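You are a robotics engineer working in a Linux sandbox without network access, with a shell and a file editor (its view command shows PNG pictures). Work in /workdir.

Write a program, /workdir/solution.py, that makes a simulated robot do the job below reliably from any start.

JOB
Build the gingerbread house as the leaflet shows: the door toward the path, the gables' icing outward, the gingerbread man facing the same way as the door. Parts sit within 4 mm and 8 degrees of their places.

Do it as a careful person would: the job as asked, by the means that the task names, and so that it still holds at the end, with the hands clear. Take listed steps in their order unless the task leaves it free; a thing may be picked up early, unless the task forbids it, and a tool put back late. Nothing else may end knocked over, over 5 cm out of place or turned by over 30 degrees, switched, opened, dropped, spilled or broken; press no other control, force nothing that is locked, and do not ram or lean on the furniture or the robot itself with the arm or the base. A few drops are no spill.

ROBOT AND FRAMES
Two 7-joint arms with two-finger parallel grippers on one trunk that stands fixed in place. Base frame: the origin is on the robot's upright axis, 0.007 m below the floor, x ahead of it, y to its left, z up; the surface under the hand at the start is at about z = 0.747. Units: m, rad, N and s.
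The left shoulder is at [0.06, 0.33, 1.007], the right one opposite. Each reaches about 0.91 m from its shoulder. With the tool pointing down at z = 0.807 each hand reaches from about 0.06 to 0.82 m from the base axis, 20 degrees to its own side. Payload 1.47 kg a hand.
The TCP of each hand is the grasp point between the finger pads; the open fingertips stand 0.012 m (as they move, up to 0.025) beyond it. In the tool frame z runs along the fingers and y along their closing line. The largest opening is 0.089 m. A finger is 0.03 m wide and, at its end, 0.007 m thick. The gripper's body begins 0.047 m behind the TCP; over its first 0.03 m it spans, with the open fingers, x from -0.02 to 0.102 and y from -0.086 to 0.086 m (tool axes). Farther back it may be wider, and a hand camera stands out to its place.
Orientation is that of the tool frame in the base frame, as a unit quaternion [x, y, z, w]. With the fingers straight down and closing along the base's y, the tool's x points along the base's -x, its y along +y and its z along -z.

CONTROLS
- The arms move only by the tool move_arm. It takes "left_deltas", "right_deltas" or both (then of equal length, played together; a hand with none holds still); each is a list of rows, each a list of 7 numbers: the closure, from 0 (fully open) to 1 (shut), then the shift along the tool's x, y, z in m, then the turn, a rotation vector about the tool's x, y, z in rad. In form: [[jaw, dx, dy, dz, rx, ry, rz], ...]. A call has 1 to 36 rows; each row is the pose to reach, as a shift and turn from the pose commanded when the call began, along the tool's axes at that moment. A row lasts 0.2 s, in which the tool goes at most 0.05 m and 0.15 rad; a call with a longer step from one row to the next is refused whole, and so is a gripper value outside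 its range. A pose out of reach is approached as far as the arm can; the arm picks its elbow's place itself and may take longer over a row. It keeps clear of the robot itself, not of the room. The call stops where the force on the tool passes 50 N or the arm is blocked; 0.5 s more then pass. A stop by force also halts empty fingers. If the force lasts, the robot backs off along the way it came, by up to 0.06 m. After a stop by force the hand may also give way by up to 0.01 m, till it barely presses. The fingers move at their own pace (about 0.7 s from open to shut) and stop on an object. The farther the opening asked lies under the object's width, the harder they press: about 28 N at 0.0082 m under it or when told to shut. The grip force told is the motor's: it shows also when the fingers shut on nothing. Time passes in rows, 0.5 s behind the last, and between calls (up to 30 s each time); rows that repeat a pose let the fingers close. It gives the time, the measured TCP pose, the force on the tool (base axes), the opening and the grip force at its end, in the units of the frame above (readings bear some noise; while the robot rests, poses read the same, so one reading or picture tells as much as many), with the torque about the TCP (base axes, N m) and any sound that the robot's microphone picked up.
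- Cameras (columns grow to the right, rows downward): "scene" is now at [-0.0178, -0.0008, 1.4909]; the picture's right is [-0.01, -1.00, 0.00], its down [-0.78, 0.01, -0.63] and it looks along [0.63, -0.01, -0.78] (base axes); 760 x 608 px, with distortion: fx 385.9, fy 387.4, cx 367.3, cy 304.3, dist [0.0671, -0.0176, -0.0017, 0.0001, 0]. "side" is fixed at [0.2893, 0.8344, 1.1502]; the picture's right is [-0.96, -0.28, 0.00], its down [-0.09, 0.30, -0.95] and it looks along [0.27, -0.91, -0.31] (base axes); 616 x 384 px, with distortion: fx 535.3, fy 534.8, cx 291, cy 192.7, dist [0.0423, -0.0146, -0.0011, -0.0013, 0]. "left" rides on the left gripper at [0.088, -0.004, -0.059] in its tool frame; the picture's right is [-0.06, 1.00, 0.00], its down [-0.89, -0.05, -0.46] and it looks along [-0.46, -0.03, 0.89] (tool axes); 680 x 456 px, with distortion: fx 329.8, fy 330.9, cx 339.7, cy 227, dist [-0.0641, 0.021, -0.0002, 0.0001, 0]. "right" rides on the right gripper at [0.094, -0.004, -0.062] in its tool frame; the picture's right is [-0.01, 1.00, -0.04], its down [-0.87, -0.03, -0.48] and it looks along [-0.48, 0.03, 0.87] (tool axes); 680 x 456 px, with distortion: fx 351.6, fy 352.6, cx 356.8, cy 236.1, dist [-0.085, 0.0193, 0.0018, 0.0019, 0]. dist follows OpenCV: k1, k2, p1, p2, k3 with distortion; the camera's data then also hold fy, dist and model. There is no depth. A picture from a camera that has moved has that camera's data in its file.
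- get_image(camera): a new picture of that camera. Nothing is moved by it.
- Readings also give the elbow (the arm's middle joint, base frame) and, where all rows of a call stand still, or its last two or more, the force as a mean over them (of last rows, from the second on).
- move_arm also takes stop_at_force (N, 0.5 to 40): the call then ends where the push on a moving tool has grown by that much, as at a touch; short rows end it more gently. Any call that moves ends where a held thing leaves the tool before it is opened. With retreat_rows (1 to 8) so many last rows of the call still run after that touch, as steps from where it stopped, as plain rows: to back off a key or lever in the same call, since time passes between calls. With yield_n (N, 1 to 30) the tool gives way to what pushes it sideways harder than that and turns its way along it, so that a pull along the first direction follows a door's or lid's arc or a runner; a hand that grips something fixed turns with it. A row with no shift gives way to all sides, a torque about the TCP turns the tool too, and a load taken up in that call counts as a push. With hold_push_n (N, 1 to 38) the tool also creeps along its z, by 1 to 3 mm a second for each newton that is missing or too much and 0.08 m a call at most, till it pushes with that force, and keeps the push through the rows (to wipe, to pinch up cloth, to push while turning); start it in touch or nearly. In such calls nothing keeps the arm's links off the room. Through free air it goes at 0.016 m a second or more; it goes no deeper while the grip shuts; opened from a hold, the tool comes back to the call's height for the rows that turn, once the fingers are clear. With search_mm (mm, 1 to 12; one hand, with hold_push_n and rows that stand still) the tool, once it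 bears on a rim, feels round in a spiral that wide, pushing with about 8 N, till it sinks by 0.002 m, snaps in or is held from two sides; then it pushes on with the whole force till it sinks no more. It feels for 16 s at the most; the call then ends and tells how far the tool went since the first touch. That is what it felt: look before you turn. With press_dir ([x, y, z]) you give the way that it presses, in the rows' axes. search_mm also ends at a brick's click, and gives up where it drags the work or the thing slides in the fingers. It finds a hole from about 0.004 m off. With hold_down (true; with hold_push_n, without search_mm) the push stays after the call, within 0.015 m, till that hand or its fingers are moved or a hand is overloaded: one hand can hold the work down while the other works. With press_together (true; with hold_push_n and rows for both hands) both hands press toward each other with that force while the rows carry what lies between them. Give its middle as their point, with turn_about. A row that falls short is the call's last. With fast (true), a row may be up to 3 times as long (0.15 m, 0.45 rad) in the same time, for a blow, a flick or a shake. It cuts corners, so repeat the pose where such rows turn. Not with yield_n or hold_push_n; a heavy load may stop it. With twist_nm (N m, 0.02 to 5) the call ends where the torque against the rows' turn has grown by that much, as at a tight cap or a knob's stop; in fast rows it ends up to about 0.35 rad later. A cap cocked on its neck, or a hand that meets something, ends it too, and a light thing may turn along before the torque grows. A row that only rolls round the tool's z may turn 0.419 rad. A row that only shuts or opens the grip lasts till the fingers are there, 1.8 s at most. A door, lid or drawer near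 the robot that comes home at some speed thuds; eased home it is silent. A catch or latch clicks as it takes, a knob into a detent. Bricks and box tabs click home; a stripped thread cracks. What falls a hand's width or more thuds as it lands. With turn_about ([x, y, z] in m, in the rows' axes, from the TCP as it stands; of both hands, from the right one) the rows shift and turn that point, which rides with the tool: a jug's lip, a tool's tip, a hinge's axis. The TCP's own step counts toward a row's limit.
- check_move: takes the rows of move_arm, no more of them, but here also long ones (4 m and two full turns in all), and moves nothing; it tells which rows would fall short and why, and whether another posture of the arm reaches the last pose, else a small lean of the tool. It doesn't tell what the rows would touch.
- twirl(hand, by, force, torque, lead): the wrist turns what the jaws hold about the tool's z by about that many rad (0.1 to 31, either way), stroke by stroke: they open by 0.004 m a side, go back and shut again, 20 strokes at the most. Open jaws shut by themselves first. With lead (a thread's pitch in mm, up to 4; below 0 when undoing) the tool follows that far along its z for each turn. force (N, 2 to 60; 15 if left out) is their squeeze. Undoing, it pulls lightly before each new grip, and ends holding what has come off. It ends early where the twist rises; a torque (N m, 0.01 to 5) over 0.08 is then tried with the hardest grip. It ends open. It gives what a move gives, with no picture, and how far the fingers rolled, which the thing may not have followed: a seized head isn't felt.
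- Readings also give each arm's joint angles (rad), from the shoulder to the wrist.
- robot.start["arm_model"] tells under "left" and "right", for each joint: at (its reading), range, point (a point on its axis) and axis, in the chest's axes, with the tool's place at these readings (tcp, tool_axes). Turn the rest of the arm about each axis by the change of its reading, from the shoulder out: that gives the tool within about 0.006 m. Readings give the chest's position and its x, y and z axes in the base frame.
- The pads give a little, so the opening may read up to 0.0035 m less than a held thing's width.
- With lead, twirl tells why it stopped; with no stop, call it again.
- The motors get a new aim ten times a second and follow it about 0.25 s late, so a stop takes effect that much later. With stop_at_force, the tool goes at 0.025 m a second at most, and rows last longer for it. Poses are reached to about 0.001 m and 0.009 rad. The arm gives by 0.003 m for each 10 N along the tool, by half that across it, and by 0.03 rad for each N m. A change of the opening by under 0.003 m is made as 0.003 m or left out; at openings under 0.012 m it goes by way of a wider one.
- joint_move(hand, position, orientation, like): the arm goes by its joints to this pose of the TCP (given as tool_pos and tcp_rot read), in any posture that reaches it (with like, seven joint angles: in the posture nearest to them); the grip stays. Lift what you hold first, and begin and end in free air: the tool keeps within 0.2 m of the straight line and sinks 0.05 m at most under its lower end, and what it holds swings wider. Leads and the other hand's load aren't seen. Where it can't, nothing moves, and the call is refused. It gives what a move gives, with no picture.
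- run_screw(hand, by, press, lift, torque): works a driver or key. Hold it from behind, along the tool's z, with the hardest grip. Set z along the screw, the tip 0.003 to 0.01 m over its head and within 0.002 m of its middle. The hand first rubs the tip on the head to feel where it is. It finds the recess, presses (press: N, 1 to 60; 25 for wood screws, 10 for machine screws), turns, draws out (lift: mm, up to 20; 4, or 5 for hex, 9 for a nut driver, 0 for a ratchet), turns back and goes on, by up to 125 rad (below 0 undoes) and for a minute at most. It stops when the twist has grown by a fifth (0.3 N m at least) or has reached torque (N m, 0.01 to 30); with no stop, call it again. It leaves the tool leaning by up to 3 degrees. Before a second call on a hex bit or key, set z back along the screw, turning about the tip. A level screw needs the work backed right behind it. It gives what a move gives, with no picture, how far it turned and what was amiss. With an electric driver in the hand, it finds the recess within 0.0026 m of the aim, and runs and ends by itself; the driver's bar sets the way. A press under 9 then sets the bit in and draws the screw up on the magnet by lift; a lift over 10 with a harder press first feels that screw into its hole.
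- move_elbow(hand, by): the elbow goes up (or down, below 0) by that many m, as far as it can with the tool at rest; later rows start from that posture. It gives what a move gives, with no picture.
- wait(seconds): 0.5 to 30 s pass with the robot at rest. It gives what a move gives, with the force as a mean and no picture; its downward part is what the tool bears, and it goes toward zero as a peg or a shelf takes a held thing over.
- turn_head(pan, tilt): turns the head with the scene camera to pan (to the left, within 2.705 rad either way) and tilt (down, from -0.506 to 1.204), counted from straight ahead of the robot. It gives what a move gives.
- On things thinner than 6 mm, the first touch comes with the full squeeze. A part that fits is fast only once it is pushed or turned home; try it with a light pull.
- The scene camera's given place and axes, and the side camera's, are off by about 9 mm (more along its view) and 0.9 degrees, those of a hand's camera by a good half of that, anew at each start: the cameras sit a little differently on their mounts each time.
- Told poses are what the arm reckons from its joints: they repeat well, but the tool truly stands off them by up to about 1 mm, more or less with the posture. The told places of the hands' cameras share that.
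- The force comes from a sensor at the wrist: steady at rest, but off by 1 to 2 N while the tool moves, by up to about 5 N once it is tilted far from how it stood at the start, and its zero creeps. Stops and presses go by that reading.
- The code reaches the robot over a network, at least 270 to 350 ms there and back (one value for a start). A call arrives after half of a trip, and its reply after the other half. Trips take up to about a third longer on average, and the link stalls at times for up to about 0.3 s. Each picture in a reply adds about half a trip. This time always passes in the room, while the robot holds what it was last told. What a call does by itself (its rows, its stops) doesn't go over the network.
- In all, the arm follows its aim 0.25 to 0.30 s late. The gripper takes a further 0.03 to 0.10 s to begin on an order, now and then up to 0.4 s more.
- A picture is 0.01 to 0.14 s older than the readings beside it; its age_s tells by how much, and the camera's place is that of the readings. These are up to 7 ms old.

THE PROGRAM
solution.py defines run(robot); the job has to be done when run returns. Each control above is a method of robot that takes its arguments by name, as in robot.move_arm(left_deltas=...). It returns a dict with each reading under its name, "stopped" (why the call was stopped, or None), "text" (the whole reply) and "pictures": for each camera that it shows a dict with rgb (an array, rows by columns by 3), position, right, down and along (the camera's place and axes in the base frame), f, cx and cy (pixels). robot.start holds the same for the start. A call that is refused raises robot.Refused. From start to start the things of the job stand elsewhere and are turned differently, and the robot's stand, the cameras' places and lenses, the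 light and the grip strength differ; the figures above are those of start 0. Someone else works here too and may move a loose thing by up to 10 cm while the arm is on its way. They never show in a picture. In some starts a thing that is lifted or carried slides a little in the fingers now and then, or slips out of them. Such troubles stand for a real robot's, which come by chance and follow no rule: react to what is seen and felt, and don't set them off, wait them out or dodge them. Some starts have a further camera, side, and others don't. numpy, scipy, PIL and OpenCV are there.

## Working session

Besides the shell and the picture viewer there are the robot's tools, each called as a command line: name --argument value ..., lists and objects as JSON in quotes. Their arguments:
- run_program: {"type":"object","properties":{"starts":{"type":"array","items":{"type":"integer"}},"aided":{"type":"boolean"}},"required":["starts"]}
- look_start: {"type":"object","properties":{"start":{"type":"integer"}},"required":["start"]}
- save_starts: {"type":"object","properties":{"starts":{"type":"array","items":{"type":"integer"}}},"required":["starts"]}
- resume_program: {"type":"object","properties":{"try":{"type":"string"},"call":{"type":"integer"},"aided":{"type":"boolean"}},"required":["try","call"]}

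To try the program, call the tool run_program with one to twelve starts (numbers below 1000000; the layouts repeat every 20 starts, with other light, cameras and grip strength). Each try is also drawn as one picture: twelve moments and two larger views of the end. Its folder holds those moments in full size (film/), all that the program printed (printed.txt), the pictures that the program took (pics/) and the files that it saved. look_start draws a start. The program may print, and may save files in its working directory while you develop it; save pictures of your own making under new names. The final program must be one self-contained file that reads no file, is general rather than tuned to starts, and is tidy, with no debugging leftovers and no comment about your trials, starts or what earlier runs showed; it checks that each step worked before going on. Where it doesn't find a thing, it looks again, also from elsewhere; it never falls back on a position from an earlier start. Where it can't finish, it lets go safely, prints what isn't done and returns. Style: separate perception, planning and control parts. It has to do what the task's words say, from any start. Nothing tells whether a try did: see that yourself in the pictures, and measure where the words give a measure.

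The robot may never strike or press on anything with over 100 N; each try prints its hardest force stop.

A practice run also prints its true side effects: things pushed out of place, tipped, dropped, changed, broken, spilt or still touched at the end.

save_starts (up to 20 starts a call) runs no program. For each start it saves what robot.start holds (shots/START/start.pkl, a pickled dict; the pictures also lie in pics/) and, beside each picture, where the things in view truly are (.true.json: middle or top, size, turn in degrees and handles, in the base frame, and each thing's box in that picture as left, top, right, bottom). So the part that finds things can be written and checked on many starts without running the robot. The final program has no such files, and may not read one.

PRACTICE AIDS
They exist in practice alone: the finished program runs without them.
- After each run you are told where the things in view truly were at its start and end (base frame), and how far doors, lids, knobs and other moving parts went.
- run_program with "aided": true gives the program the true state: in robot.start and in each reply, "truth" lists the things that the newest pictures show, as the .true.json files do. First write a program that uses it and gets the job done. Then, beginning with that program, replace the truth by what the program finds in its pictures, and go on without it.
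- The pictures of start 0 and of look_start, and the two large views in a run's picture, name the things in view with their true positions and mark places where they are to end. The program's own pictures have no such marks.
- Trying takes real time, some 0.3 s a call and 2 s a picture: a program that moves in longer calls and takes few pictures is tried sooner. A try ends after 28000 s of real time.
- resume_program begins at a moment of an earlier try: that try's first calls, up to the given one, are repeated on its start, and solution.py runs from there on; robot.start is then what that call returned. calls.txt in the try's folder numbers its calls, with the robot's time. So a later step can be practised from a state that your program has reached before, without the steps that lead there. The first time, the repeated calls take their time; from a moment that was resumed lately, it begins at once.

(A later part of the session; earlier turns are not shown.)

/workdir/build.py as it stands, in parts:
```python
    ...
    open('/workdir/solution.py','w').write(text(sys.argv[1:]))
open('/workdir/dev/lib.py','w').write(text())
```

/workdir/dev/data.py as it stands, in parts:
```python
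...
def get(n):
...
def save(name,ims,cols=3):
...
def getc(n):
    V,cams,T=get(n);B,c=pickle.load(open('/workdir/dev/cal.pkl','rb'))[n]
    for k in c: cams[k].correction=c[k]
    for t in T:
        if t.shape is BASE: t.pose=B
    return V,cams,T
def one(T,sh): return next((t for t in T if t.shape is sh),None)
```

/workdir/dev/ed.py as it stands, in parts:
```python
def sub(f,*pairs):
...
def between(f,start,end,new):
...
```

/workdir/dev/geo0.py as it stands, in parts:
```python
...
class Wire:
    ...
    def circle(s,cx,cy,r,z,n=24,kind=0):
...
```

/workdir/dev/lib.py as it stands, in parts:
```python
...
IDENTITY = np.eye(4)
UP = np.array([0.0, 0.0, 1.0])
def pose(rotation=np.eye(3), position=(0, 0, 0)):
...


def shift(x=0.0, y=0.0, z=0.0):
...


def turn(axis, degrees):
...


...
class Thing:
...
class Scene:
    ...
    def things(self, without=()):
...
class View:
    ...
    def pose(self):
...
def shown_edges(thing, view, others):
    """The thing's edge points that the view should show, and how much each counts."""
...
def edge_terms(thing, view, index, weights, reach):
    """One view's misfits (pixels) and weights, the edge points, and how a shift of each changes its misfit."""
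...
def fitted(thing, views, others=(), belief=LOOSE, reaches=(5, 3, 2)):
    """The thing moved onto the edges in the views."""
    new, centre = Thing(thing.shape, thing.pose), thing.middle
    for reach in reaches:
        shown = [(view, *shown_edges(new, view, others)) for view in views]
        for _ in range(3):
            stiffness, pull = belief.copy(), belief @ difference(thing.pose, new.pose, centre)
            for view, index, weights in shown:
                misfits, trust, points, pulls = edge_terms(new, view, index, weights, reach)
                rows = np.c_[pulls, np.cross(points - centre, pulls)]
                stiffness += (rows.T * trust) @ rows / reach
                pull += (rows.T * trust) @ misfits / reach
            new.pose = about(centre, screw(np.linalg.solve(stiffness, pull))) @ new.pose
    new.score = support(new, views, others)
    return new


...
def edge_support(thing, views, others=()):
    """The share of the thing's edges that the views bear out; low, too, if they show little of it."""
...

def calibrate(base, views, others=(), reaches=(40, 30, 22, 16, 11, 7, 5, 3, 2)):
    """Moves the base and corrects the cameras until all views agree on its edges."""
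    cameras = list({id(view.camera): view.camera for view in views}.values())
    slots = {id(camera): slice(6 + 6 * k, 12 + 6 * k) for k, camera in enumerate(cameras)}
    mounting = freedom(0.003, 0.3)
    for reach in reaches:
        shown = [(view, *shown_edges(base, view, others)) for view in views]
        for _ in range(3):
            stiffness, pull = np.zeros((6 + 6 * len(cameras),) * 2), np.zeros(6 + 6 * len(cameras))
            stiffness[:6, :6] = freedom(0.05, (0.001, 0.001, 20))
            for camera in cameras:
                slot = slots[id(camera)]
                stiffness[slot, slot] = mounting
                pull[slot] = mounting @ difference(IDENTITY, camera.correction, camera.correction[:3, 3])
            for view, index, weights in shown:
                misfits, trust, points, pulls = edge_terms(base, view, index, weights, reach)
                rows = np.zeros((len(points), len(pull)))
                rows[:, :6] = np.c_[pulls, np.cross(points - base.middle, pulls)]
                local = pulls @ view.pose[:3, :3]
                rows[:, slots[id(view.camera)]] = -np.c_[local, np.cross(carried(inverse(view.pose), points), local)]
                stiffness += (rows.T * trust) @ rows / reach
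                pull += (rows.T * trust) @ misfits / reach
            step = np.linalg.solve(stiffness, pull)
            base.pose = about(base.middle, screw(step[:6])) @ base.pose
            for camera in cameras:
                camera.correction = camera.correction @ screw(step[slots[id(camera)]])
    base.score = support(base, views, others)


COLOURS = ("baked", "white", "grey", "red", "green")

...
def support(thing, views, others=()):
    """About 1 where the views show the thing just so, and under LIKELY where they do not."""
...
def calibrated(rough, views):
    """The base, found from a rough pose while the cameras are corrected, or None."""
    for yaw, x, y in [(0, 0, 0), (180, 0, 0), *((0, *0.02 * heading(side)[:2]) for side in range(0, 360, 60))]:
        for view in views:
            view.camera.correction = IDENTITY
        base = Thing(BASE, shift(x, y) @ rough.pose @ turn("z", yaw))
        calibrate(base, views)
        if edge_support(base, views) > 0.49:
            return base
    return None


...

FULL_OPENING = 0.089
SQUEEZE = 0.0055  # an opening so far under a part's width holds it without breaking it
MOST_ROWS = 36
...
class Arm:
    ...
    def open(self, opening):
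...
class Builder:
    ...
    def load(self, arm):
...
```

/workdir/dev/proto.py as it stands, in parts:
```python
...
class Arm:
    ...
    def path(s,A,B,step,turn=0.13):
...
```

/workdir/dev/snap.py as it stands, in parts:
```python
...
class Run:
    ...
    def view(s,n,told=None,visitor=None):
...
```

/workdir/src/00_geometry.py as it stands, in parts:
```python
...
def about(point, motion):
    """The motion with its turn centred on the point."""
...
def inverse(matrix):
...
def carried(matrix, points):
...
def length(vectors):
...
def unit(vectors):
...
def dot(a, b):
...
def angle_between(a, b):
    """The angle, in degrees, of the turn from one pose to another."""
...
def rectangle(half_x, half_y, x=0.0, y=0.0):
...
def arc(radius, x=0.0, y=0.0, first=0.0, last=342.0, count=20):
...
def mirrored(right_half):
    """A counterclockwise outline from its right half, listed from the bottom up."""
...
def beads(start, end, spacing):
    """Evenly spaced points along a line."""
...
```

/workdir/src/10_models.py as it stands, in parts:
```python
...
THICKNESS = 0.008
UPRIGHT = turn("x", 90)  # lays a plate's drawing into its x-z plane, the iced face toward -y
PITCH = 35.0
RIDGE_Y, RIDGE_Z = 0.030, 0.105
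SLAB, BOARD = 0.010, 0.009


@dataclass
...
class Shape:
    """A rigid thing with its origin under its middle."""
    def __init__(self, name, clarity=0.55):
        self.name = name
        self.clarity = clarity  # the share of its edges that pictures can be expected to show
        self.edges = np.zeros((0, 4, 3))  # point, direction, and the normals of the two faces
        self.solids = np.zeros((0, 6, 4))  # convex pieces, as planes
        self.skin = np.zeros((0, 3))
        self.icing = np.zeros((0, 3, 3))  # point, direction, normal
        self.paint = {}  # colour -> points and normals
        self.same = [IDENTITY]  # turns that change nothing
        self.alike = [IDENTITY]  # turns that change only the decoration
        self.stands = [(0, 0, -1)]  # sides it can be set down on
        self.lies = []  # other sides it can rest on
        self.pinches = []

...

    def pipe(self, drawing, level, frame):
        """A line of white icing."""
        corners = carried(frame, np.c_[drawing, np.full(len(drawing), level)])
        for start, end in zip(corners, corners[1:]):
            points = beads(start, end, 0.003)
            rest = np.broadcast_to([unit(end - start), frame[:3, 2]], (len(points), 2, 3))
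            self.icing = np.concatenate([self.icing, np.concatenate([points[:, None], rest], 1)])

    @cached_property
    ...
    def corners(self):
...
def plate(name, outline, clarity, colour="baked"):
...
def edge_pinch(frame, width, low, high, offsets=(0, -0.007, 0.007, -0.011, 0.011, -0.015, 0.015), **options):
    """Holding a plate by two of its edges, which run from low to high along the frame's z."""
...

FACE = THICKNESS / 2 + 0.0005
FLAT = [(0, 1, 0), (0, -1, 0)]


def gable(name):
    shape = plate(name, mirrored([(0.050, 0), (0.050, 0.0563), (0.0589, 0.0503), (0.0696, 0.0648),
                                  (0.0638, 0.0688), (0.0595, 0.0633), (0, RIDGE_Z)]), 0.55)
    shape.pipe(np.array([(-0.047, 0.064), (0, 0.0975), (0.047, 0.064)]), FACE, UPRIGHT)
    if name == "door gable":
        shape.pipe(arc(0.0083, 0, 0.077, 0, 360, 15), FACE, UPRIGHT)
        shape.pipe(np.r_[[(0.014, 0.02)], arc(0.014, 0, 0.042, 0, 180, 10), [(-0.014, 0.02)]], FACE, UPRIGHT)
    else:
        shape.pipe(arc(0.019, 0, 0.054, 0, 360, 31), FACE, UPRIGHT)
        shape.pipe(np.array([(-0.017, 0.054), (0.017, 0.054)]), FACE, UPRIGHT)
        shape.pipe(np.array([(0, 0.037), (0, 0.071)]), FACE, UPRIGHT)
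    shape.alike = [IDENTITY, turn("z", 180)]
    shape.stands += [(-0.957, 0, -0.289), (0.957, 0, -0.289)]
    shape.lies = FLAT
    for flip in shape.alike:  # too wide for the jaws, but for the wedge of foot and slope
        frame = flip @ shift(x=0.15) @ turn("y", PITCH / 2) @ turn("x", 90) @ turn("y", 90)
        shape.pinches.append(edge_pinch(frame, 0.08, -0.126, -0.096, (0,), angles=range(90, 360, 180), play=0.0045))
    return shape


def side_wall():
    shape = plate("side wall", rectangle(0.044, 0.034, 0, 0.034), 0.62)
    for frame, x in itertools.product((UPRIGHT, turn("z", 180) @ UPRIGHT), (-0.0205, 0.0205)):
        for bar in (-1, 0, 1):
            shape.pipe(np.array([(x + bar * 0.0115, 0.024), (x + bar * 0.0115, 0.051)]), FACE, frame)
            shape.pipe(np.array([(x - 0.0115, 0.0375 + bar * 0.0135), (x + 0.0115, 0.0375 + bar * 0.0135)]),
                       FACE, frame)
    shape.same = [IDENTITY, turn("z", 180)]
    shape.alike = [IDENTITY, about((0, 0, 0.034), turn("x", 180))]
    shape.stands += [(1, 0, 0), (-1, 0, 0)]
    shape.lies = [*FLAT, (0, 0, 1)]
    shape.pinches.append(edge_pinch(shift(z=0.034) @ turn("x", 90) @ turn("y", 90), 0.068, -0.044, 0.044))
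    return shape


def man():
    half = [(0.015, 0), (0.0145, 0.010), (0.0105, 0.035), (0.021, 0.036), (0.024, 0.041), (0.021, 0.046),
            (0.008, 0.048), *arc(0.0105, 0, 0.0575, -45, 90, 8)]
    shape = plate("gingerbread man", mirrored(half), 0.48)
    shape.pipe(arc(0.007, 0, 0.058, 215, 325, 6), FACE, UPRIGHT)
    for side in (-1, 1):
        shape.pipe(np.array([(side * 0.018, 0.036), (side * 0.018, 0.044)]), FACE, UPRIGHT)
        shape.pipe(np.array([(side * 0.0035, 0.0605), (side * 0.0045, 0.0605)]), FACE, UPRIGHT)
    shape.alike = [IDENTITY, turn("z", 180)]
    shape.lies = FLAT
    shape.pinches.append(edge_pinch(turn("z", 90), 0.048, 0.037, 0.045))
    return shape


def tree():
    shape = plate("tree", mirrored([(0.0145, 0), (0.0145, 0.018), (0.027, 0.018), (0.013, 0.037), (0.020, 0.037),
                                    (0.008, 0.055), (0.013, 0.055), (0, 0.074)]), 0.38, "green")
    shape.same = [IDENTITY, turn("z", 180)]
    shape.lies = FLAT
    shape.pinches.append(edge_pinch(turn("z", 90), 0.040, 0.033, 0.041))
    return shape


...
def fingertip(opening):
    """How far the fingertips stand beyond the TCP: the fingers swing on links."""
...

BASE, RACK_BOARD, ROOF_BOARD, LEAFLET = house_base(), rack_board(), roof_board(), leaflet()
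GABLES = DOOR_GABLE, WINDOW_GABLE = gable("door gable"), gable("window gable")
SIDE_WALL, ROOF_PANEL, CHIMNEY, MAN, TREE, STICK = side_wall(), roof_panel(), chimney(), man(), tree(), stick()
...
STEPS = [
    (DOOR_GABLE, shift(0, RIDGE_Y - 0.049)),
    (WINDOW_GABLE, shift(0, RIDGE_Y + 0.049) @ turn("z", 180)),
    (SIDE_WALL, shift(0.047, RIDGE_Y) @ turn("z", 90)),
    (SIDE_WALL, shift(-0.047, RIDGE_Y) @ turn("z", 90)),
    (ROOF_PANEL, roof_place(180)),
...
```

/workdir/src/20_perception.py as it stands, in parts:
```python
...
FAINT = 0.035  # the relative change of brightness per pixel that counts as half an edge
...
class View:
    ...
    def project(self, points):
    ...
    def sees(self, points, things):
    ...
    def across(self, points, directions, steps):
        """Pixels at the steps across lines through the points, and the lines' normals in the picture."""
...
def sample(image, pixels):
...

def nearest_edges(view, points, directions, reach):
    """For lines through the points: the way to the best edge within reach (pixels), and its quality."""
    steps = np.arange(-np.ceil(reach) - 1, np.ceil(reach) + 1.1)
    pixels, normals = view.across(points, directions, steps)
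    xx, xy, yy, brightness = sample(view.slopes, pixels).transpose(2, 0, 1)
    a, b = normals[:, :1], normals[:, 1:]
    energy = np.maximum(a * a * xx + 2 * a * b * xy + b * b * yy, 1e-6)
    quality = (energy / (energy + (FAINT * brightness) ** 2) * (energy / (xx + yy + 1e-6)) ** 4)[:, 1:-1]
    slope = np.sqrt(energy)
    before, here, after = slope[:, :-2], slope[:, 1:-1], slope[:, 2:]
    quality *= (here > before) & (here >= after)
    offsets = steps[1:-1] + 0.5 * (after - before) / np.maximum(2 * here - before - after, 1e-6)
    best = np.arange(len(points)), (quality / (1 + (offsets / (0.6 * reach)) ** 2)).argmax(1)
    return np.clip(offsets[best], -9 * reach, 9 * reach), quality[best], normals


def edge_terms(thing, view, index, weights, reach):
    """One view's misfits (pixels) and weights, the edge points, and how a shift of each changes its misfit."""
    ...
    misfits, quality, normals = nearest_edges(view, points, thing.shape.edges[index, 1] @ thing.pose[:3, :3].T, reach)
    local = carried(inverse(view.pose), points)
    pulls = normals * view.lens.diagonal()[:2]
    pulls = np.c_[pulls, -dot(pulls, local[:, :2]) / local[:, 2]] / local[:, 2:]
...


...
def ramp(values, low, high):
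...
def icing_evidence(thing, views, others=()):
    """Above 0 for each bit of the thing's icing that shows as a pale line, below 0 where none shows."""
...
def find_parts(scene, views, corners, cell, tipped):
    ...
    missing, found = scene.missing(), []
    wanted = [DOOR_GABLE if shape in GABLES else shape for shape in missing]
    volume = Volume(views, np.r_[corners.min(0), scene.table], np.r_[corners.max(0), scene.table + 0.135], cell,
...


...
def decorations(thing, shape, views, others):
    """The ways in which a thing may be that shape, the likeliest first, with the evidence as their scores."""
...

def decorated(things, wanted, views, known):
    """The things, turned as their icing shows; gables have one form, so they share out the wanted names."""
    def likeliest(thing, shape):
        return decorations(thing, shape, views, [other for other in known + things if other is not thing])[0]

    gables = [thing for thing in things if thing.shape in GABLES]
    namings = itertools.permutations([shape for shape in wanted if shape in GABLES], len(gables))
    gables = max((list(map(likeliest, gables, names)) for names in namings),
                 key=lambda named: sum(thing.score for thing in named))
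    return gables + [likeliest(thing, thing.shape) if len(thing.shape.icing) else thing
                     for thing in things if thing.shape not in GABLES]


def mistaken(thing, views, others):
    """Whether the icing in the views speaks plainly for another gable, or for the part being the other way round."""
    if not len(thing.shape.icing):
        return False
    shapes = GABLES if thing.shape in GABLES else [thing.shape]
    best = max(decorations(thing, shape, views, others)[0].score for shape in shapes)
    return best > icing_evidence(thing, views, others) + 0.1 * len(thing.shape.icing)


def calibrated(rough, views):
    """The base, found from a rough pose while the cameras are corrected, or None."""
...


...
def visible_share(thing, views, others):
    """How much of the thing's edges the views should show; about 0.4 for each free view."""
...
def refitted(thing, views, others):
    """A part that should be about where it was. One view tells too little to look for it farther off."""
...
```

```bash
cd /workdir; cat > /tmp/e.py <<'E'
import sys; sys.path.insert(0,'/workdir/dev')
from ed import *
sub('src/10_models.py','''BASE, RACK_BOARD, ROOF_BOARD, LEAFLET = ''','''def open_fingers():
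    """The outline of the fully open fingertips, as the hand's own camera sees it."""
    shape, gap, tip = Shape("fingers"), FULL_OPENING / 2, fingertip(FULL_OPENING)
    lines = (((0.012, 0, 0), (-0.012, 0, 0)), ((-0.0144, 0, -0.004), (-0.0144, 0, -0.024)),
             ((0.016, 0.007, -0.002), (0.016, 0.007, -0.014)), ((0.016, 0.0015, -0.002), (0.016, 0.0075, -0.002)))
    for side, line in itertools.product((-1, 1), lines):
        shape.line(*(np.array(line) + (0, gap, tip)) * (1, side, 1), UP, UP)
    return shape


FINGERS = open_fingers()
BASE, RACK_BOARD, ROOF_BOARD, LEAFLET = ''','SLAB, BOARD = 0.010, 0.009\n','SLAB, BOARD = 0.010, 0.009\nFULL_OPENING = 0.089\n')
sub('src/40_control.py','FULL_OPENING = 0.089\n','')
sub('src/20_perception.py','until all views agree on its edges."""','until all views agree on its edges and on the open fingers."""',
'''        shown = [(view, *shown_edges(base, view, others)) for view in views]
        for _ in range(3):
            stiffness, pull = np.zeros((6 + 6''','''        shown = [(base, view, *shown_edges(base, view, ())) for view in views]
        shown += [(Thing(FINGERS, view.hand.pose), view, slice(None), FW) for view in views if reach < 20]
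        for _ in range(3):
            stiffness, pull = np.zeros((6 + 6''',
'''            for view, index, weights in shown:
                misfits, trust, points, pulls = edge_terms(base, view, index, weights, reach)''','''            for thing, view, index, weights in shown:
                misfits, trust, points, pulls = edge_terms(thing, view, index, weights, reach)''',
'rows[:, :6] = np.c_[pulls, np.cross(points - base.middle, pulls)]','rows[:, :6] = (thing is base) * np.c_[pulls, np.cross(points - base.middle, pulls)]',
'def calibrate(base, views, others=(), reaches=(40, 30, 22, 16, 11, 7, 5, 3, 2)):','FW=10\ndef calibrate(base, views):','''    for reach in reaches:
        shown = [(base''','''    for reach in (40, 30, 22, 16, 11, 7, 5, 3, 2):
        shown = [(base''','support(base, views, others)\n\n\nCOL','support(base, views)\n\n\nCOL')
E
python3 /tmp/e.py; python3 build.py dev/trace.py; cd dev; cat > t_cal3.py <<'E'
from data import *
import lib
old=pickle.load(open('/workdir/dev/cal.pkl','rb'));new={};res={0:[],10:[]}
for n in map(int,sys.argv[1:]):
    V,cams,T=get(n);Bt=one(T,BASE);s='%2d'%n
    for fw in (0,10):
        lib.FW=fw;B=calibrated(Thing(BASE,shift(.004,-.004,.003)@Bt.pose),V['base'])
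        errs=[];sc=[]
        for t in T:
            if t.shape in(*GABLES,SIDE_WALL,MAN,ROOF_PANEL,STICK) and not t.t.get('tilt'):
                vs=V['right' if t.shape in(ROOF_PANEL,STICK) else 'left']
                f=fitted(t,vs,[o for o in T if o is not t],reaches=(6,4,2));errs.append((f.middle-t.middle)*1e3);sc.append(f.score)
        e=np.array(errs)
        s+=' | base %s sup %.3f parts %s rms %.2f sc %.3f'%(((B.middle-Bt.middle)*1e3).round(1),edge_support(B,V['base']),np.median(e,0).round(1),np.sqrt(np.median((e[:,:2]**2).sum(1))),np.mean(sc))
    pickle.dump((B.pose,{k:c.correction for k,c in cams.items()}),open(f'/tmp/cal{n}.pkl','wb'))
    print(s,flush=True)
E
(python3 t_cal3.py 0 1 2 3 4 5 6 7 8 9 > /tmp/o1 & python3 t_cal3.py 10 11 12 13 14 15 16 17 18 19 > /tmp/o2; wait); cat /tmp/o1 /tmp/o2 | tr -s ' '
```

```text
 0 | base [ 0.2 -0.5 0.2] sup 0.695 parts [ 0.2 -0.4 -0. ] rms 0.66 sc 1.113 | base [ 0.3 -0.5 -0.1] sup 0.692 parts [ 0.1 -0.5 -0.3] rms 0.60 sc 1.115
 1 | base [-0.2 -0.6 -0.6] sup 0.649 parts [ 0.2 -0.1 -1. ] rms 0.56 sc 1.089 | base [-0. -0.6 -1.1] sup 0.639 parts [ 0.3 0.1 -1.4] rms 0.58 sc 1.057
 2 | base [ 0.4 -0.2 -0.7] sup 0.684 parts [ 0.3 -0.3 -1. ] rms 0.46 sc 1.058 | base [ 0.4 -0.2 -0.7] sup 0.682 parts [ 0.4 -0.3 -1. ] rms 0.57 sc 1.103
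 3 | base [-0.2 0.6 -0.4] sup 0.681 parts [-0.1 0.4 -0.1] rms 0.50 sc 1.131 | base [-0.2 0.6 -0.6] sup 0.678 parts [-0. 0.4 -0.4] rms 0.48 sc 1.092
 4 | base [-1.6 -0.2 -0.3] sup 0.665 parts [-0.9 0.3 -0.8] rms 0.99 sc 1.094 | base [-1.4 -0.2 -1.2] sup 0.641 parts [-0.7 0.4 -1.1] rms 0.89 sc 1.057
 5 | base [ 0. 0.1 -0.7] sup 0.689 parts [-0.2 0. -0.8] rms 0.59 sc 1.058 | base [ 0.1 0.1 -1.2] sup 0.684 parts [-0.2 0.1 -1.2] rms 0.59 sc 1.026
 6 | base [-0.8 -0.9 1.2] sup 0.612 parts [-0.5 -0.6 0.8] rms 0.81 sc 1.052 | base [-0.2 -0.7 -0.1] sup 0.588 parts [-0.4 -0.4 -0.2] rms 0.77 sc 1.093
 7 | base [-1. -0.3 0.2] sup 0.590 parts [-0.2 0.2 0.3] rms 0.56 sc 1.060 | base [-0.8 -0.4 -0.4] sup 0.582 parts [-0.2 0.2 -0.2] rms 0.53 sc 1.074
 8 | base [-0.3 0.4 -0.4] sup 0.662 parts [-0.6 0.5 -0.7] rms 0.60 sc 1.078 | base [-0.2 0.4 -0.6] sup 0.658 parts [-0.5 0.5 -1. ] rms 0.67 sc 1.057
 9 | base [ 0.5 -0.9 -0.7] sup 0.637 parts [-0.1 -0.7 -1.1] rms 0.84 sc 1.063 | base [ 0.5 -0.9 -0.7] sup 0.634 parts [-0.1 -0.7 -1. ] rms 0.85 sc 1.059
10 | base [-0.7 -0.2 -0.5] sup 0.647 parts [-0.5 0.1 -0.8] rms 0.61 sc 1.103 | base [-0.6 -0.1 -0.9] sup 0.635 parts [ 0.1 -0. -0.9] rms 0.37 sc 1.033
11 | base [-0.7 0.6 0.7] sup 0.566 parts [-0.3 0.9 0.2] rms 1.21 sc 0.977 | base [-0.4 0.5 -0.6] sup 0.557 parts [-0.2 0.6 -0.8] rms 0.95 sc 1.045
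12 | base [-0.4 -0. 0.1] sup 0.714 parts [-0.3 -0.4 -0.3] rms 0.72 sc 1.149 | base [-0.3 -0. -0.4] sup 0.704 parts [-0.3 -0.4 -0.6] rms 0.61 sc 1.126
13 | base [-0.2 -0.3 -0.1] sup 0.662 parts [-0.1 0.1 -0.1] rms 0.66 sc 1.031 | base [-0.2 -0.2 -0.3] sup 0.656 parts [-0.1 0.1 -0.2] rms 0.61 sc 1.037
14 | base [ 0.2 -0.7 0.7] sup 0.560 parts [ 0.4 0.2 -0.1] rms 0.81 sc 0.969 | base [ 0.6 -0.9 -0.3] sup 0.544 parts [ 0.4 0. -1. ] rms 0.68 sc 0.994
15 | base [-0.5 -0.7 1.3] sup 0.553 parts [-0. -0.5 0.8] rms 0.69 sc 0.986 | base [-0.1 -0.8 0.1] sup 0.531 parts [ 0.1 -0.7 -0.2] rms 1.02 sc 1.037
16 | base [-0.1 -0.3 0. ] sup 0.662 parts [-0.1 -0.4 -0.4] rms 0.77 sc 1.081 | base [ 0. -0.2 -0.6] sup 0.654 parts [-0.1 -0.6 -0.9] rms 0.84 sc 1.110
17 | base [ 0.7 -1.1 -1.1] sup 0.568 parts [-0.2 -0.4 -0.7] rms 0.68 sc 0.957 | base [ 0.6 -1.1 -0.4] sup 0.555 parts [-0.1 -0.3 -0.1] rms 0.68 sc 1.054
18 | base [-0.3 0.7 -0.3] sup 0.599 parts [ 0. 0.5 -0.8] rms 0.69 sc 1.076 | base [-0.2 0.7 -0.7] sup 0.595 parts [ 0.1 0.5 -1. ] rms 0.61 sc 1.035
19 | base [-0.2 1. -0.6] sup 0.558 parts [ 0.5 0.8 -0.4] rms 0.95 sc 1.058 | base [-0.1 1. -1.1] sup 0.555 parts [ 0.2 0.6 -1.2] rms 0.72 sc 1.078
```

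```bash
cd /workdir/dev; cat > t_cal4.py <<'E'
from data import *
import lib
E0=lib.FINGERS.edges.copy();R={}
for n in map(int,sys.argv[1:]):
    V,cams,T=get(n);Bt=one(T,BASE)
    for dx,dz in ((0,0),(0,-.0007),(.0007,-.0007),(.0007,-.0012),(-.0007,-.0004)):
        lib.FINGERS.edges=E0.copy();lib.FINGERS.edges[:,0]+=(dx,0,dz)
        B=calibrated(Thing(BASE,shift(.004,-.004,.003)@Bt.pose),V['base'])
        R.setdefault((dx,dz),[]).append([*(B.middle-Bt.middle)*1e3,100*edge_support(B,V['base'])])
    for v in V['base']: v.camera.correction=IDENTITY
    B=Thing(BASE,Bt.pose@turn('z',180));calibrate(B,V['base']);print(n,'flipped %.2f'%edge_support(B,V['base']),end=' ')
print()
for k,v in R.items(): print(k,np.mean(v,0),np.std(v,0))
E
(python3 t_cal4.py 0 1 2 3 4 5 6 7 8 9 > /tmp/o1 & python3 t_cal4.py 10 11 12 13 14 15 16 17 18 19 > /tmp/o2; wait); cat /tmp/o1 /tmp/o2 | tr -s ' '
```

```text
0 flipped 0.32 1 flipped 0.29 2 flipped 0.31 3 flipped 0.32 4 flipped 0.30 5 flipped 0.33 6 flipped 0.28 7 flipped 0.27 8 flipped 0.31 9 flipped 0.29 
(0, 0) [-0.16 -0.23 -0.68 64.76] [0.55 0.47 0.4 3.7 ]
(0, -0.0007) [-0.27 -0.23 -0.21 65.16] [0.58 0.48 0.41 3.49]
(0.0007, -0.0007) [-0.29 -0.25 -0.16 64.69] [0.59 0.49 0.42 3.39]
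(0.0007, -0.0012) [-0.36 -0.25 0.16 64.34] [0.6 0.49 0.42 3.27]
(-0.0007, -0.0004) [-0.21 -0.22 -0.46 64.66] [0.55 0.47 0.39 3.65]
10 flipped 0.30 11 flipped 0.26 12 flipped 0.32 13 flipped 0.31 14 flipped 0.24 15 flipped 0.25 16 flipped 0.30 17 flipped 0.24 18 flipped 0.26 19 flipped 0.26 
(0, 0) [-0.08 -0.12 -0.51 59.87] [0.37 0.66 0.32 5.63]
(0, -0.0007) [-0.19 -0.11 -0.05 60.12] [0.35 0.67 0.32 5.66]
(0.0007, -0.0007) [-0.2 -0.1 0.01 59.61] [0.35 0.66 0.3 5.53]
(0.0007, -0.0012) [-0.28 -0.09 0.34 59.33] [0.35 0.67 0.3 5.45]
(-0.0007, -0.0004) [-0.13 -0.13 -0.3 59.81] [0.37 0.68 0.37 5.63]
```

```bash
cd /workdir; cat > /tmp/e.py <<'E'
import sys; sys.path.insert(0,'/workdir/dev')
from ed import *
sub('src/10_models.py','FULL_OPENING / 2, fingertip(FULL_OPENING)','FULL_OPENING / 2, fingertip(FULL_OPENING) - 0.0008')
sub('src/20_perception.py','FW=10\n','','slice(None), FW)','slice(None), 10.0)','> 0.49','> 0.45')
E
python3 /tmp/e.py; python3 build.py dev/trace.py; cd dev; cat > t_cal5.py <<'E'
from data import *
for n in map(int,sys.argv[1:]):
    V,cams,T=get(n);Bt=one(T,BASE)
    B=calibrated(Thing(BASE,Bt.pose),V['base'])
    acc={}
    for t in T:
        if t.shape in(*GABLES,SIDE_WALL,MAN) and not t.t.get('tilt'):
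            o=[o for o in T if o is not t];f=fitted(t,V['left'],o,reaches=(6,4,2,2))
            for fl in t.shape.same:
                P=f.pose@fl
                X,Z=np.meshgrid(np.arange(-.075,.075,.0002),np.arange(.11,0,-.0002));W=carried(P,np.stack([X,X*0-FACE,Z],-1))
                for v in V['left']:
                    sq=dot(-P[:3,1],unit(v.pose[:3,3]-f.middle))
                    if sq>.35:
                        m=cv2.resize(v.sees(W[::10,::10].reshape(-1,3),o).reshape(W[::10,::10].shape[:2]).astype(np.float32),X.shape[::-1])*sq**4
                        a=acc.setdefault(t.shape.name,[0,0]);a[0]=a[0]+sample(v.rgb,v.project(W))*m[...,None];a[1]=a[1]+m
    pickle.dump(((B.pose,{k:c.correction for k,c in cams.items()}),acc),open(f'/tmp/cal{n}.pkl','wb'))
E
(python3 t_cal5.py 0 1 2 3 4 5 6 7 8 9 & python3 t_cal5.py 10 11 12 13 14 15 16 17 18 19 ; wait); cat > t_ice.py <<'E'
from data import *
D=[pickle.load(open(f'/tmp/cal{n}.pkl','rb')) for n in range(20)]
pickle.dump({n:d[0] for n,d in enumerate(D)},open('/workdir/dev/cal.pkl','wb'));ims=[]
for sh in (*GABLES,SIDE_WALL,MAN):
    A=[d[1][sh.name] for d in D if sh.name in d[1]];m=sum(a[0] for a in A)/(sum(a[1] for a in A)[...,None]+1e-6)
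    np.save('/tmp/ice_%s.npy'%sh.name[:4],m)
    im=np.clip(m*1.5,0,255).astype(np.uint8);k=2 if sh is MAN else 1;im=cv2.resize(im,None,fx=k,fy=k)
    for p in sh.icing[sh.icing[:,0,1]<0,0]: cv2.circle(im,(int((p[0]+.075)/.0002*k),int((.11-p[2])/.0002*k)),2,(0,0,255),-1)
    ims.append(im[350:900,375:1125] if sh is MAN else im)
save('/tmp/a.png',ims,2)
E
python3 t_ice.py
```

```text
(no output)
```

View /tmp/a.png

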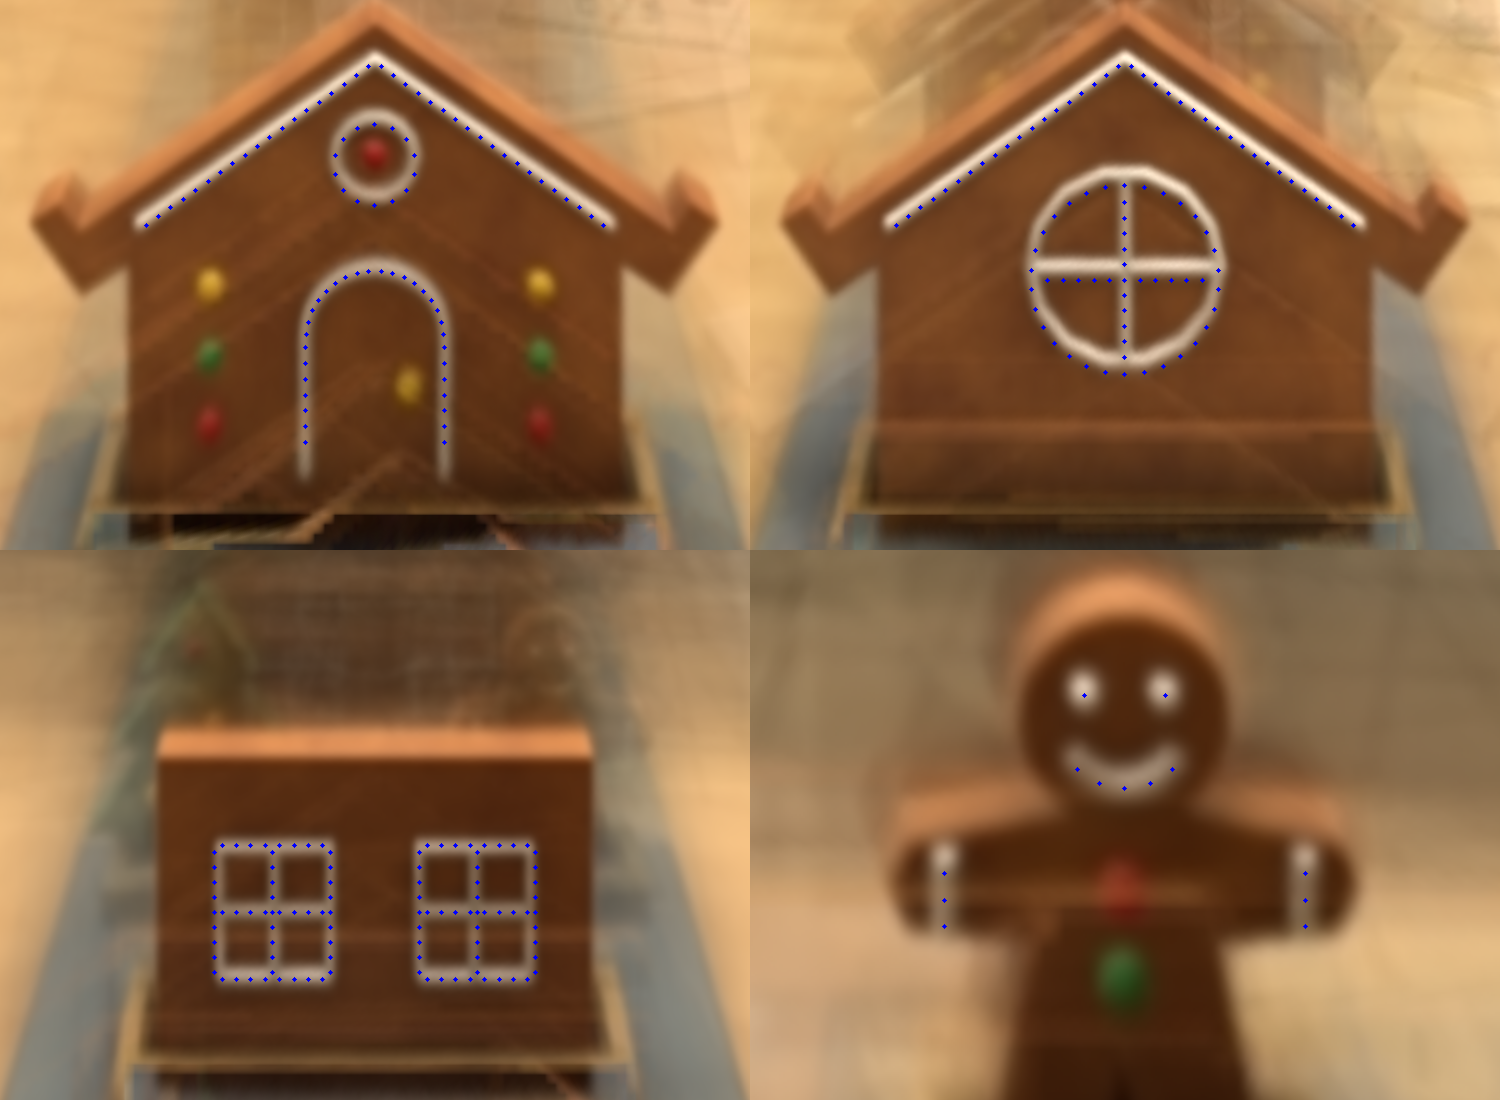

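```bash
cd /workdir; cat > /tmp/e.py <<'E'
import sys; sys.path.insert(0,'/workdir/dev')
from ed import *
sub('src/10_models.py',
'[(-0.047, 0.064), (0, 0.0975), (0.047, 0.064)]','[(-0.047, 0.0656), (0, 0.0985), (0.047, 0.0656)]',
'arc(0.0083, 0, 0.077,','arc(0.008, 0, 0.079,','arc(0.014, 0, 0.042,','arc(0.014, 0, 0.043,',
'arc(0.019, 0, 0.054,','arc(0.0188, 0, 0.057,','[(-0.017, 0.054), (0.017, 0.054)]','[(-0.017, 0.057), (0.017, 0.057)]',
'[(0, 0.037), (0, 0.071)]','[(0, 0.040), (0, 0.074)]','(-0.0205, 0.0205)','(-0.02, 0.02)',
'[(x + bar * 0.0115, 0.024), (x + bar * 0.0115, 0.051)]','[(x + bar * 0.0112, 0.026), (x + bar * 0.0112, 0.050)]',
'''[(x - 0.0115, 0.0375 + bar * 0.0135), (x + 0.0115, 0.0375 + bar * 0.0135)]),
                       FACE''','[(x - 0.01, 0.038 + bar * 0.0128), (x + 0.01, 0.038 + bar * 0.0128)]), FACE',
'arc(0.007, 0, 0.058, 215, 325, 6)','arc(0.0058, 0, 0.0573, 215, 325, 6)','0.036), (side * 0.018, 0.044)','0.037), (side * 0.018, 0.045)',
'0.0605), (side * 0.0045, 0.0605)','0.061), (side * 0.0045, 0.061)',
'''        self.icing = np.zeros((0, 3, 3))  # point, direction, normal
''','''        self.icing = np.zeros((0, 4, 3))  # the last of the edges, which are white lines
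        self.form = self  # the shape without its icing
''',
'''        corners = carried(frame, np.c_[drawing, np.full(len(drawing), level)])
        for start, end in zip(corners, corners[1:]):
            points = beads(start, end, 0.003)
            rest = np.broadcast_to([unit(end - start), frame[:3, 2]], (len(points), 2, 3))
            self.icing = np.concatenate([self.icing, np.concatenate([points[:, None], rest], 1)])
''','''        corners = carried(frame, np.c_[drawing, np.full(len(drawing), THICKNESS / 2 + 0.0005)])
        for start, end in zip(corners, corners[1:]):
            self.line(start, end, frame[:3, 2], frame[:3, 2])
        self.icing = self.edges[len(self.form.edges):]

    def iced(self, name):
        """A part of this form, to pipe icing on."""
        shape = copy(self)
        shape.name = name
        return shape
''','''    def pipe(self, drawing, level, frame):
        """A line of white icing."""''','''    def pipe(self, drawing, frame=UPRIGHT):
        """A line of white icing on a plate."""''',
'FACE = THICKNESS / 2 + 0.0005\n','')
between('src/10_models.py','def gable(name):','def tree():','''def gables():
    shape = plate("gable", mirrored([(0.050, 0), (0.050, 0.0563), (0.0589, 0.0503), (0.0696, 0.0648),
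                                     (0.0638, 0.0688), (0.0595, 0.0633), (0, RIDGE_Z)]), 0.55)
    shape.alike = [IDENTITY, turn("z", 180)]
    shape.stands += [(-0.957, 0, -0.289), (0.957, 0, -0.289)]
    shape.lies = FLAT
    for flip in shape.alike:  # too wide for the jaws, but for the wedge of foot and slope
        frame = flip @ shift(x=0.15) @ turn("y", PITCH / 2) @ turn("x", 90) @ turn("y", 90)
        shape.pinches.append(edge_pinch(frame, 0.08, -0.126, -0.096, (0,), angles=range(90, 360, 180), play=0.0045))
    door, window = shape.iced("door gable"), shape.iced("window gable")
    for gable in (door, window):
        gable.pipe([(-0.047, 0.0656), (0, 0.0985), (0.047, 0.0656)])
    door.pipe(arc(0.008, 0, 0.079, 0, 360, 15))
    door.pipe([(0.014, 0.02), *arc(0.014, 0, 0.043, 0, 180, 10), (-0.014, 0.02)])
    window.pipe(arc(0.0188, 0, 0.057, 0, 360, 31))
    window.pipe([(-0.017, 0.057), (0.017, 0.057)])
    window.pipe([(0, 0.040), (0, 0.074)])
    return door, window


def side_wall():
    shape = plate("side wall", rectangle(0.044, 0.034, 0, 0.034), 0.62)
    shape.same = [IDENTITY, turn("z", 180)]
    shape.alike = [IDENTITY, about((0, 0, 0.034), turn("x", 180))]
    shape.stands += [(1, 0, 0), (-1, 0, 0)]
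    shape.lies = [*FLAT, (0, 0, 1)]
    shape.pinches.append(edge_pinch(shift(z=0.034) @ turn("x", 90) @ turn("y", 90), 0.068, -0.044, 0.044))
    shape = shape.iced(shape.name)
    for side, x, bar in itertools.product(shape.same, (-0.02, 0.02), (-1, 0, 1)):
        shape.pipe([(x + bar * 0.0112, 0.026), (x + bar * 0.0112, 0.050)], side @ UPRIGHT)
        shape.pipe([(x - 0.01, 0.038 + bar * 0.0128), (x + 0.01, 0.038 + bar * 0.0128)], side @ UPRIGHT)
    return shape


def man():
    half = [(0.015, 0), (0.0145, 0.010), (0.0105, 0.035), (0.021, 0.036), (0.024, 0.041), (0.021, 0.046),
            (0.008, 0.048), *arc(0.0105, 0, 0.0575, -45, 90, 8)]
    shape = plate("gingerbread man", mirrored(half), 0.48)
    shape.alike = [IDENTITY, turn("z", 180)]
    shape.lies = FLAT
    shape.pinches.append(edge_pinch(turn("z", 90), 0.048, 0.037, 0.045))
    shape = shape.iced(shape.name)
    shape.pipe(arc(0.0058, 0, 0.0573, 215, 325, 6))
    for side in (-1, 1):
        shape.pipe([(side * 0.018, z) for z in (0.037, 0.0397, 0.0423, 0.045)])
        shape.pipe([(side * 0.0035, 0.061), (side * 0.0045, 0.061)])
    return shape


''')
sub('src/10_models.py','gable("door gable"), gable("window gable")','gables()')
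between('src/20_perception.py','def nearest_edges','    local = carried(inverse(view.pose), points)\n    pulls','''def nearest_edges(view, points, directions, piped, reach):
    """For lines through the points: the way to the best edge or white line within reach (pixels), and its quality."""
    steps = np.arange(-np.ceil(reach) - 4, np.ceil(reach) + 4.1)
    pixels, normals = view.across(points, directions, steps)
    profile = sample(view.slopes, pixels).transpose(2, 0, 1)
    xx, xy, yy, brightness = profile[..., 3:-3]
    a, b = normals[:, :1], normals[:, 1:]
    energy = np.maximum(a * a * xx + 2 * a * b * xy + b * b * yy, 1e-6)
    strength, quality = np.sqrt(energy), energy / (energy + (FAINT * brightness) ** 2) * (energy / (xx + yy + 1e-6)) ** 4
    sides = np.stack([profile[3, piped, :-6], profile[3, piped, 6:]])
    strength[piped], quality[piped] = brightness[piped] - sides.mean(0), ramp(brightness[piped] / sides.max(0), 1, 1.25)
    before, here, after = strength[:, :-2], strength[:, 1:-1], strength[:, 2:]
    quality = quality[:, 1:-1] * (here > before) * (here >= after)
    offsets = steps[4:-4] + 0.5 * (after - before) / np.maximum(2 * here - before - after, 1e-6)
    best = np.arange(len(points)), (quality / (1 + (offsets / (0.6 * reach)) ** 2)).argmax(1)
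    return np.clip(offsets[best], -9 * reach, 9 * reach), quality[best], normals


def edge_terms(thing, view, index, weights, reach):
    """One view's misfits (pixels) and weights, the edge points, and how a shift of each changes its misfit."""
    edges, piped = thing.shape.edges[index], index >= len(thing.shape.form.edges)
    points = carried(thing.pose, edges[:, 0])
    misfits, quality, normals = nearest_edges(view, points, edges[:, 1] @ thing.pose[:3, :3].T, piped, reach)
''')
sub('src/20_perception.py','view, slice(None), 10.0) for view in views if reach < 20]','view, np.arange(len(FINGERS.edges)), 10.0)\n                  for view in views if reach < 20]',
'[DOOR_GABLE if shape in GABLES else shape for shape in missing]','[shape.form for shape in missing]')
between('src/20_perception.py','def decorated(','def calibrated','''def decorated(things, wanted, views, known):
    """The things as the wanted parts that their icing shows them to be."""
    def likeliest(thing, shape):
        return decorations(thing, shape, views, [other for other in known + things if other is not thing])[0]

    parts = []
    for form in dict.fromkeys(thing.shape for thing in things):
        alike = [thing for thing in things if thing.shape is form]
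        namings = set(itertools.permutations([shape for shape in wanted if shape.form is form], len(alike)))
        parts += max((list(map(likeliest, alike, names)) for names in namings),
                     key=lambda named: sum(map(score_of, named)))
    return parts


def mistaken(thing, views, others):
    """Whether the icing in the views speaks plainly for another gable, or for the part being the other way round."""
    shapes = {shape for shape, _ in STEPS if shape.form is thing.shape.form}
    best = max(decorations(thing, shape, views, others)[0].score for shape in shapes)
    return best > icing_evidence(thing, views, others) + 0.1 * len(thing.shape.icing)


''')
sub('dev/trace.py','NAMED','NAMED') if 0 else 0
E
python3 /tmp/e.py; python3 build.py dev/trace.py; cd dev; cat > t_refit.py <<'E'
from snap import *
import time
def truth_err(th,T):
    c=[t for t in T or [] if t['name'].split()[-1]==th.shape.name.split()[-1]]
    if not c: return np.full(3,np.nan)
    t=min(c,key=lambda t:length(t['centre']-th.middle));return (t['centre']-th.middle)@th.pose[:3,:3]*1e3
def recal(R):
    ns=[n for n in sorted(R.pics) if R.pics[n]['cam']!='scene'][:12];x=next(s for s in R.snaps)
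    calibrated(Thing(BASE,x['fixtures'][0][1]),[R.view(n) for n in ns])
if __name__=='__main__':
  for run in sys.argv[1:]:
    R=Run(run);recal(R);S={};t0=time.time()
    for s in R.snaps:
        if s['kind']=='refit':
            sc,V,x=R.get(s);th=next(p for p in sc.parts if np.allclose(p.pose,x['pose']));o=sc.things(without=[th])
            e0=truth_err(th,x['truth']);r=refitted(th,V,o);e=truth_err(r,x['truth'])
            ok=length(e0)<3.2
            if ok: S.setdefault((th.shape.name[:6],len(V)),[]).append((r.score,length(e)))
            if length(e)>2.8 and len(V)>1 or ok and r.score<.62: print(run[-6:],s['n'],th.shape.name,len(V),'%.2f'%r.score,e0.round(1),'>',e.round(1),'ang %.1f'%angle_between(r.pose,th.pose),'share %.2f'%visible_share(th,V,o))
    print(run,'%.0fs'%(time.time()-t0),' '.join('%s%d:%.2f/%.1f'%(*k,min(a for a,b in v),max(b for a,b in v)) for k,v in sorted(S.items())),flush=True)
E
(python3 t_refit.py 026_start3 026_start1 > /tmp/o1 2>&1 & python3 t_refit.py 026_start9 026_start6 > /tmp/o2 2>&1; wait); cat /tmp/o1 /tmp/o2 | tr -s ' '
```

```text
start3 327 side wall 2 1.15 [-0.5 0.3 0.4] > [-0.6 0. 6.2] ang 0.5 share 0.16
start3 441 side wall 2 1.00 [-0.3 -0.2 0.3] > [-0.6 3.7 0.7] ang 7.1 share 0.12
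start3 652 side wall 2 1.05 [ 1.7 1. -0.3] > [0.6 4.9 0.4] ang 7.1 share 0.20
026_start3 51s chimne1:0.68/1.6 chimne2:0.85/1.5 chimne8:0.70/1.6 door g1:1.10/0.5 door g2:0.90/1.4 door g8:1.02/1.4 ginger1:0.86/0.3 ginger2:0.82/2.4 ginger8:0.84/0.9 pepper2:1.22/1.3 pepper8:1.07/1.1 roof p1:0.70/1.3 roof p2:0.90/1.7 roof p8:0.91/0.9 side w1:0.70/3.0 side w2:0.85/6.2 side w8:0.85/1.2 tree1:1.10/0.5 tree2:1.06/0.4 tree8:1.04/0.5 window1:0.81/0.8 window2:0.84/1.4 window8:0.86/1.4
start1 342 side wall 1 0.24 [-0.1 2.5 0.5] > [-0.4 2.5 0.5] ang 0.1 share 0.10
start1 511 chimney 1 0.57 [0.2 0.1 0.5] > [0.7 0.3 0.5] ang 0.1 share 0.35
start1 543 chimney 1 0.56 [0.1 0.2 0.7] > [0.5 0.4 0.6] ang 0.2 share 0.35
start1 561 door gable 2 0.60 [ 0.5 -0.2 -0.2] > [ 0.5 -0.2 0. ] ang 0.1 share 0.08
026_start1 35s chimne1:0.56/1.0 chimne2:0.84/1.1 chimne8:0.87/0.9 door g1:1.03/0.7 door g2:0.60/1.4 door g8:0.94/1.2 ginger1:1.01/1.0 ginger2:0.91/1.7 ginger8:0.97/1.2 pepper1:1.01/1.1 pepper2:1.04/0.8 pepper8:0.88/1.1 roof p1:0.99/0.8 roof p2:0.92/1.1 roof p8:0.93/1.3 side w1:0.24/2.6 side w2:0.93/1.9 side w8:0.82/1.9 tree1:1.35/1.3 tree2:0.97/1.3 tree8:1.12/1.3 window1:0.88/0.2 window2:0.93/1.8 window8:0.84/1.0
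start9 365 door gable 2 0.60 [-0.7 0. 1.6] > [-0.6 0. 1.8] ang 0.2 share 0.09
start9 398 chimney 8 0.03 [ 3.4 -51.5 2.1] > [ 3.2 -50.9 1.7] ang 0.0 share 3.31
start9 530 chimney 1 0.53 [0.4 1.2 0.9] > [0.4 0.8 0.9] ang 0.5 share 0.35
start9 532 chimney 1 0.52 [0.4 1.3 0.9] > [0.5 0.8 0.8] ang 0.3 share 0.34
start9 613 side wall 2 0.85 [ 0.4 -0. 0.5] > [-1.3 -1.4 2.2] ang 2.6 share 0.26
start9 663 door gable 2 0.75 [-0.4 -0.2 1.9] > [-0.2 -7.4 3.1] ang 3.0 share 0.09
026_start9 57s chimne1:0.52/2.2 chimne2:0.83/1.9 chimne8:0.63/2.6 door g1:0.90/1.9 door g2:0.60/8.0 door g8:0.86/2.1 ginger1:1.05/1.7 ginger2:0.92/0.8 ginger8:0.87/1.2 pepper8:1.04/1.7 roof p1:1.07/2.0 roof p2:1.01/2.3 roof p8:0.79/1.5 side w1:0.76/1.4 side w2:0.85/3.0 side w8:0.77/1.8 tree1:1.45/1.5 tree2:1.11/1.2 tree8:0.94/2.0 window1:0.92/1.8 window2:0.63/2.4 window8:0.75/2.2
start6 237 side wall 1 0.56 [ 1.5 -0.5 -1.1] > [ 1.5 -0.1 -1. ] ang 0.6 share 0.11
start6 239 side wall 1 0.60 [ 1.5 0.3 -1. ] > [ 1.5 0.2 -1. ] ang 0.6 share 0.10
start6 306 side wall 1 0.50 [ 0.4 -0.7 -1.2] > [ 0.3 -0.5 -1.2] ang 0.3 share 0.20
start6 308 side wall 1 0.47 [ 0.7 -0.5 -1.2] > [ 0.6 -0.5 -1.2] ang 0.3 share 0.19
start6 360 gingerbread man 8 0.03 [ 37.5 -53.6 -1.2] > [ 37.6 -53.5 -1.1] ang 0.1 share 1.98
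start6 360 tree 8 0.05 [ 44.8 -20.6 -0.5] > [ 45.2 -20.5 -0.6] ang 0.1 share 2.47
start6 393 side wall 1 0.48 [ 1.8 -0.6 -1.1] > [ 1.8 -0.5 -0.7] ang 0.3 share 0.10
start6 449 side wall 1 0.36 [ 0.9 0.4 -1.8] > [ 0.5 -0. -1.8] ang 0.6 share 0.12
start6 518 side wall 1 0.53 [ 0.8 0.3 -1.7] > [ 0.5 -0.3 -1.7] ang 0.3 share 0.11
start6 587 side wall 1 0.61 [ 0.9 0.3 -1.7] > [ 0.5 -0.2 -1.7] ang 0.5 share 0.11
start6 622 side wall 1 0.59 [ 0.9 0.5 -1.6] > [ 0.5 -0.2 -1.6] ang 0.3 share 0.11
start6 624 side wall 1 0.45 [ 0.9 0.4 -1.6] > [ 0.6 -0.1 -1.6] ang 0.2 share 0.11
start6 753 door gable 2 0.77 [-1.4 -0.6 0.1] > [-0.3 -7. -0.2] ang 1.6 share 0.11
026_start6 38s door g1:1.21/1.5 door g2:0.77/7.0 door g8:0.95/1.5 ginger8:1.10/0.7 roof p1:0.81/1.4 roof p2:1.13/0.4 roof p8:0.87/0.7 side w1:0.36/2.0 side w2:0.71/1.2 side w8:0.77/2.2 tree2:1.15/0.6 tree8:1.09/0.9 window1:1.08/1.6 window2:0.90/1.8 window8:0.84/1.0
```

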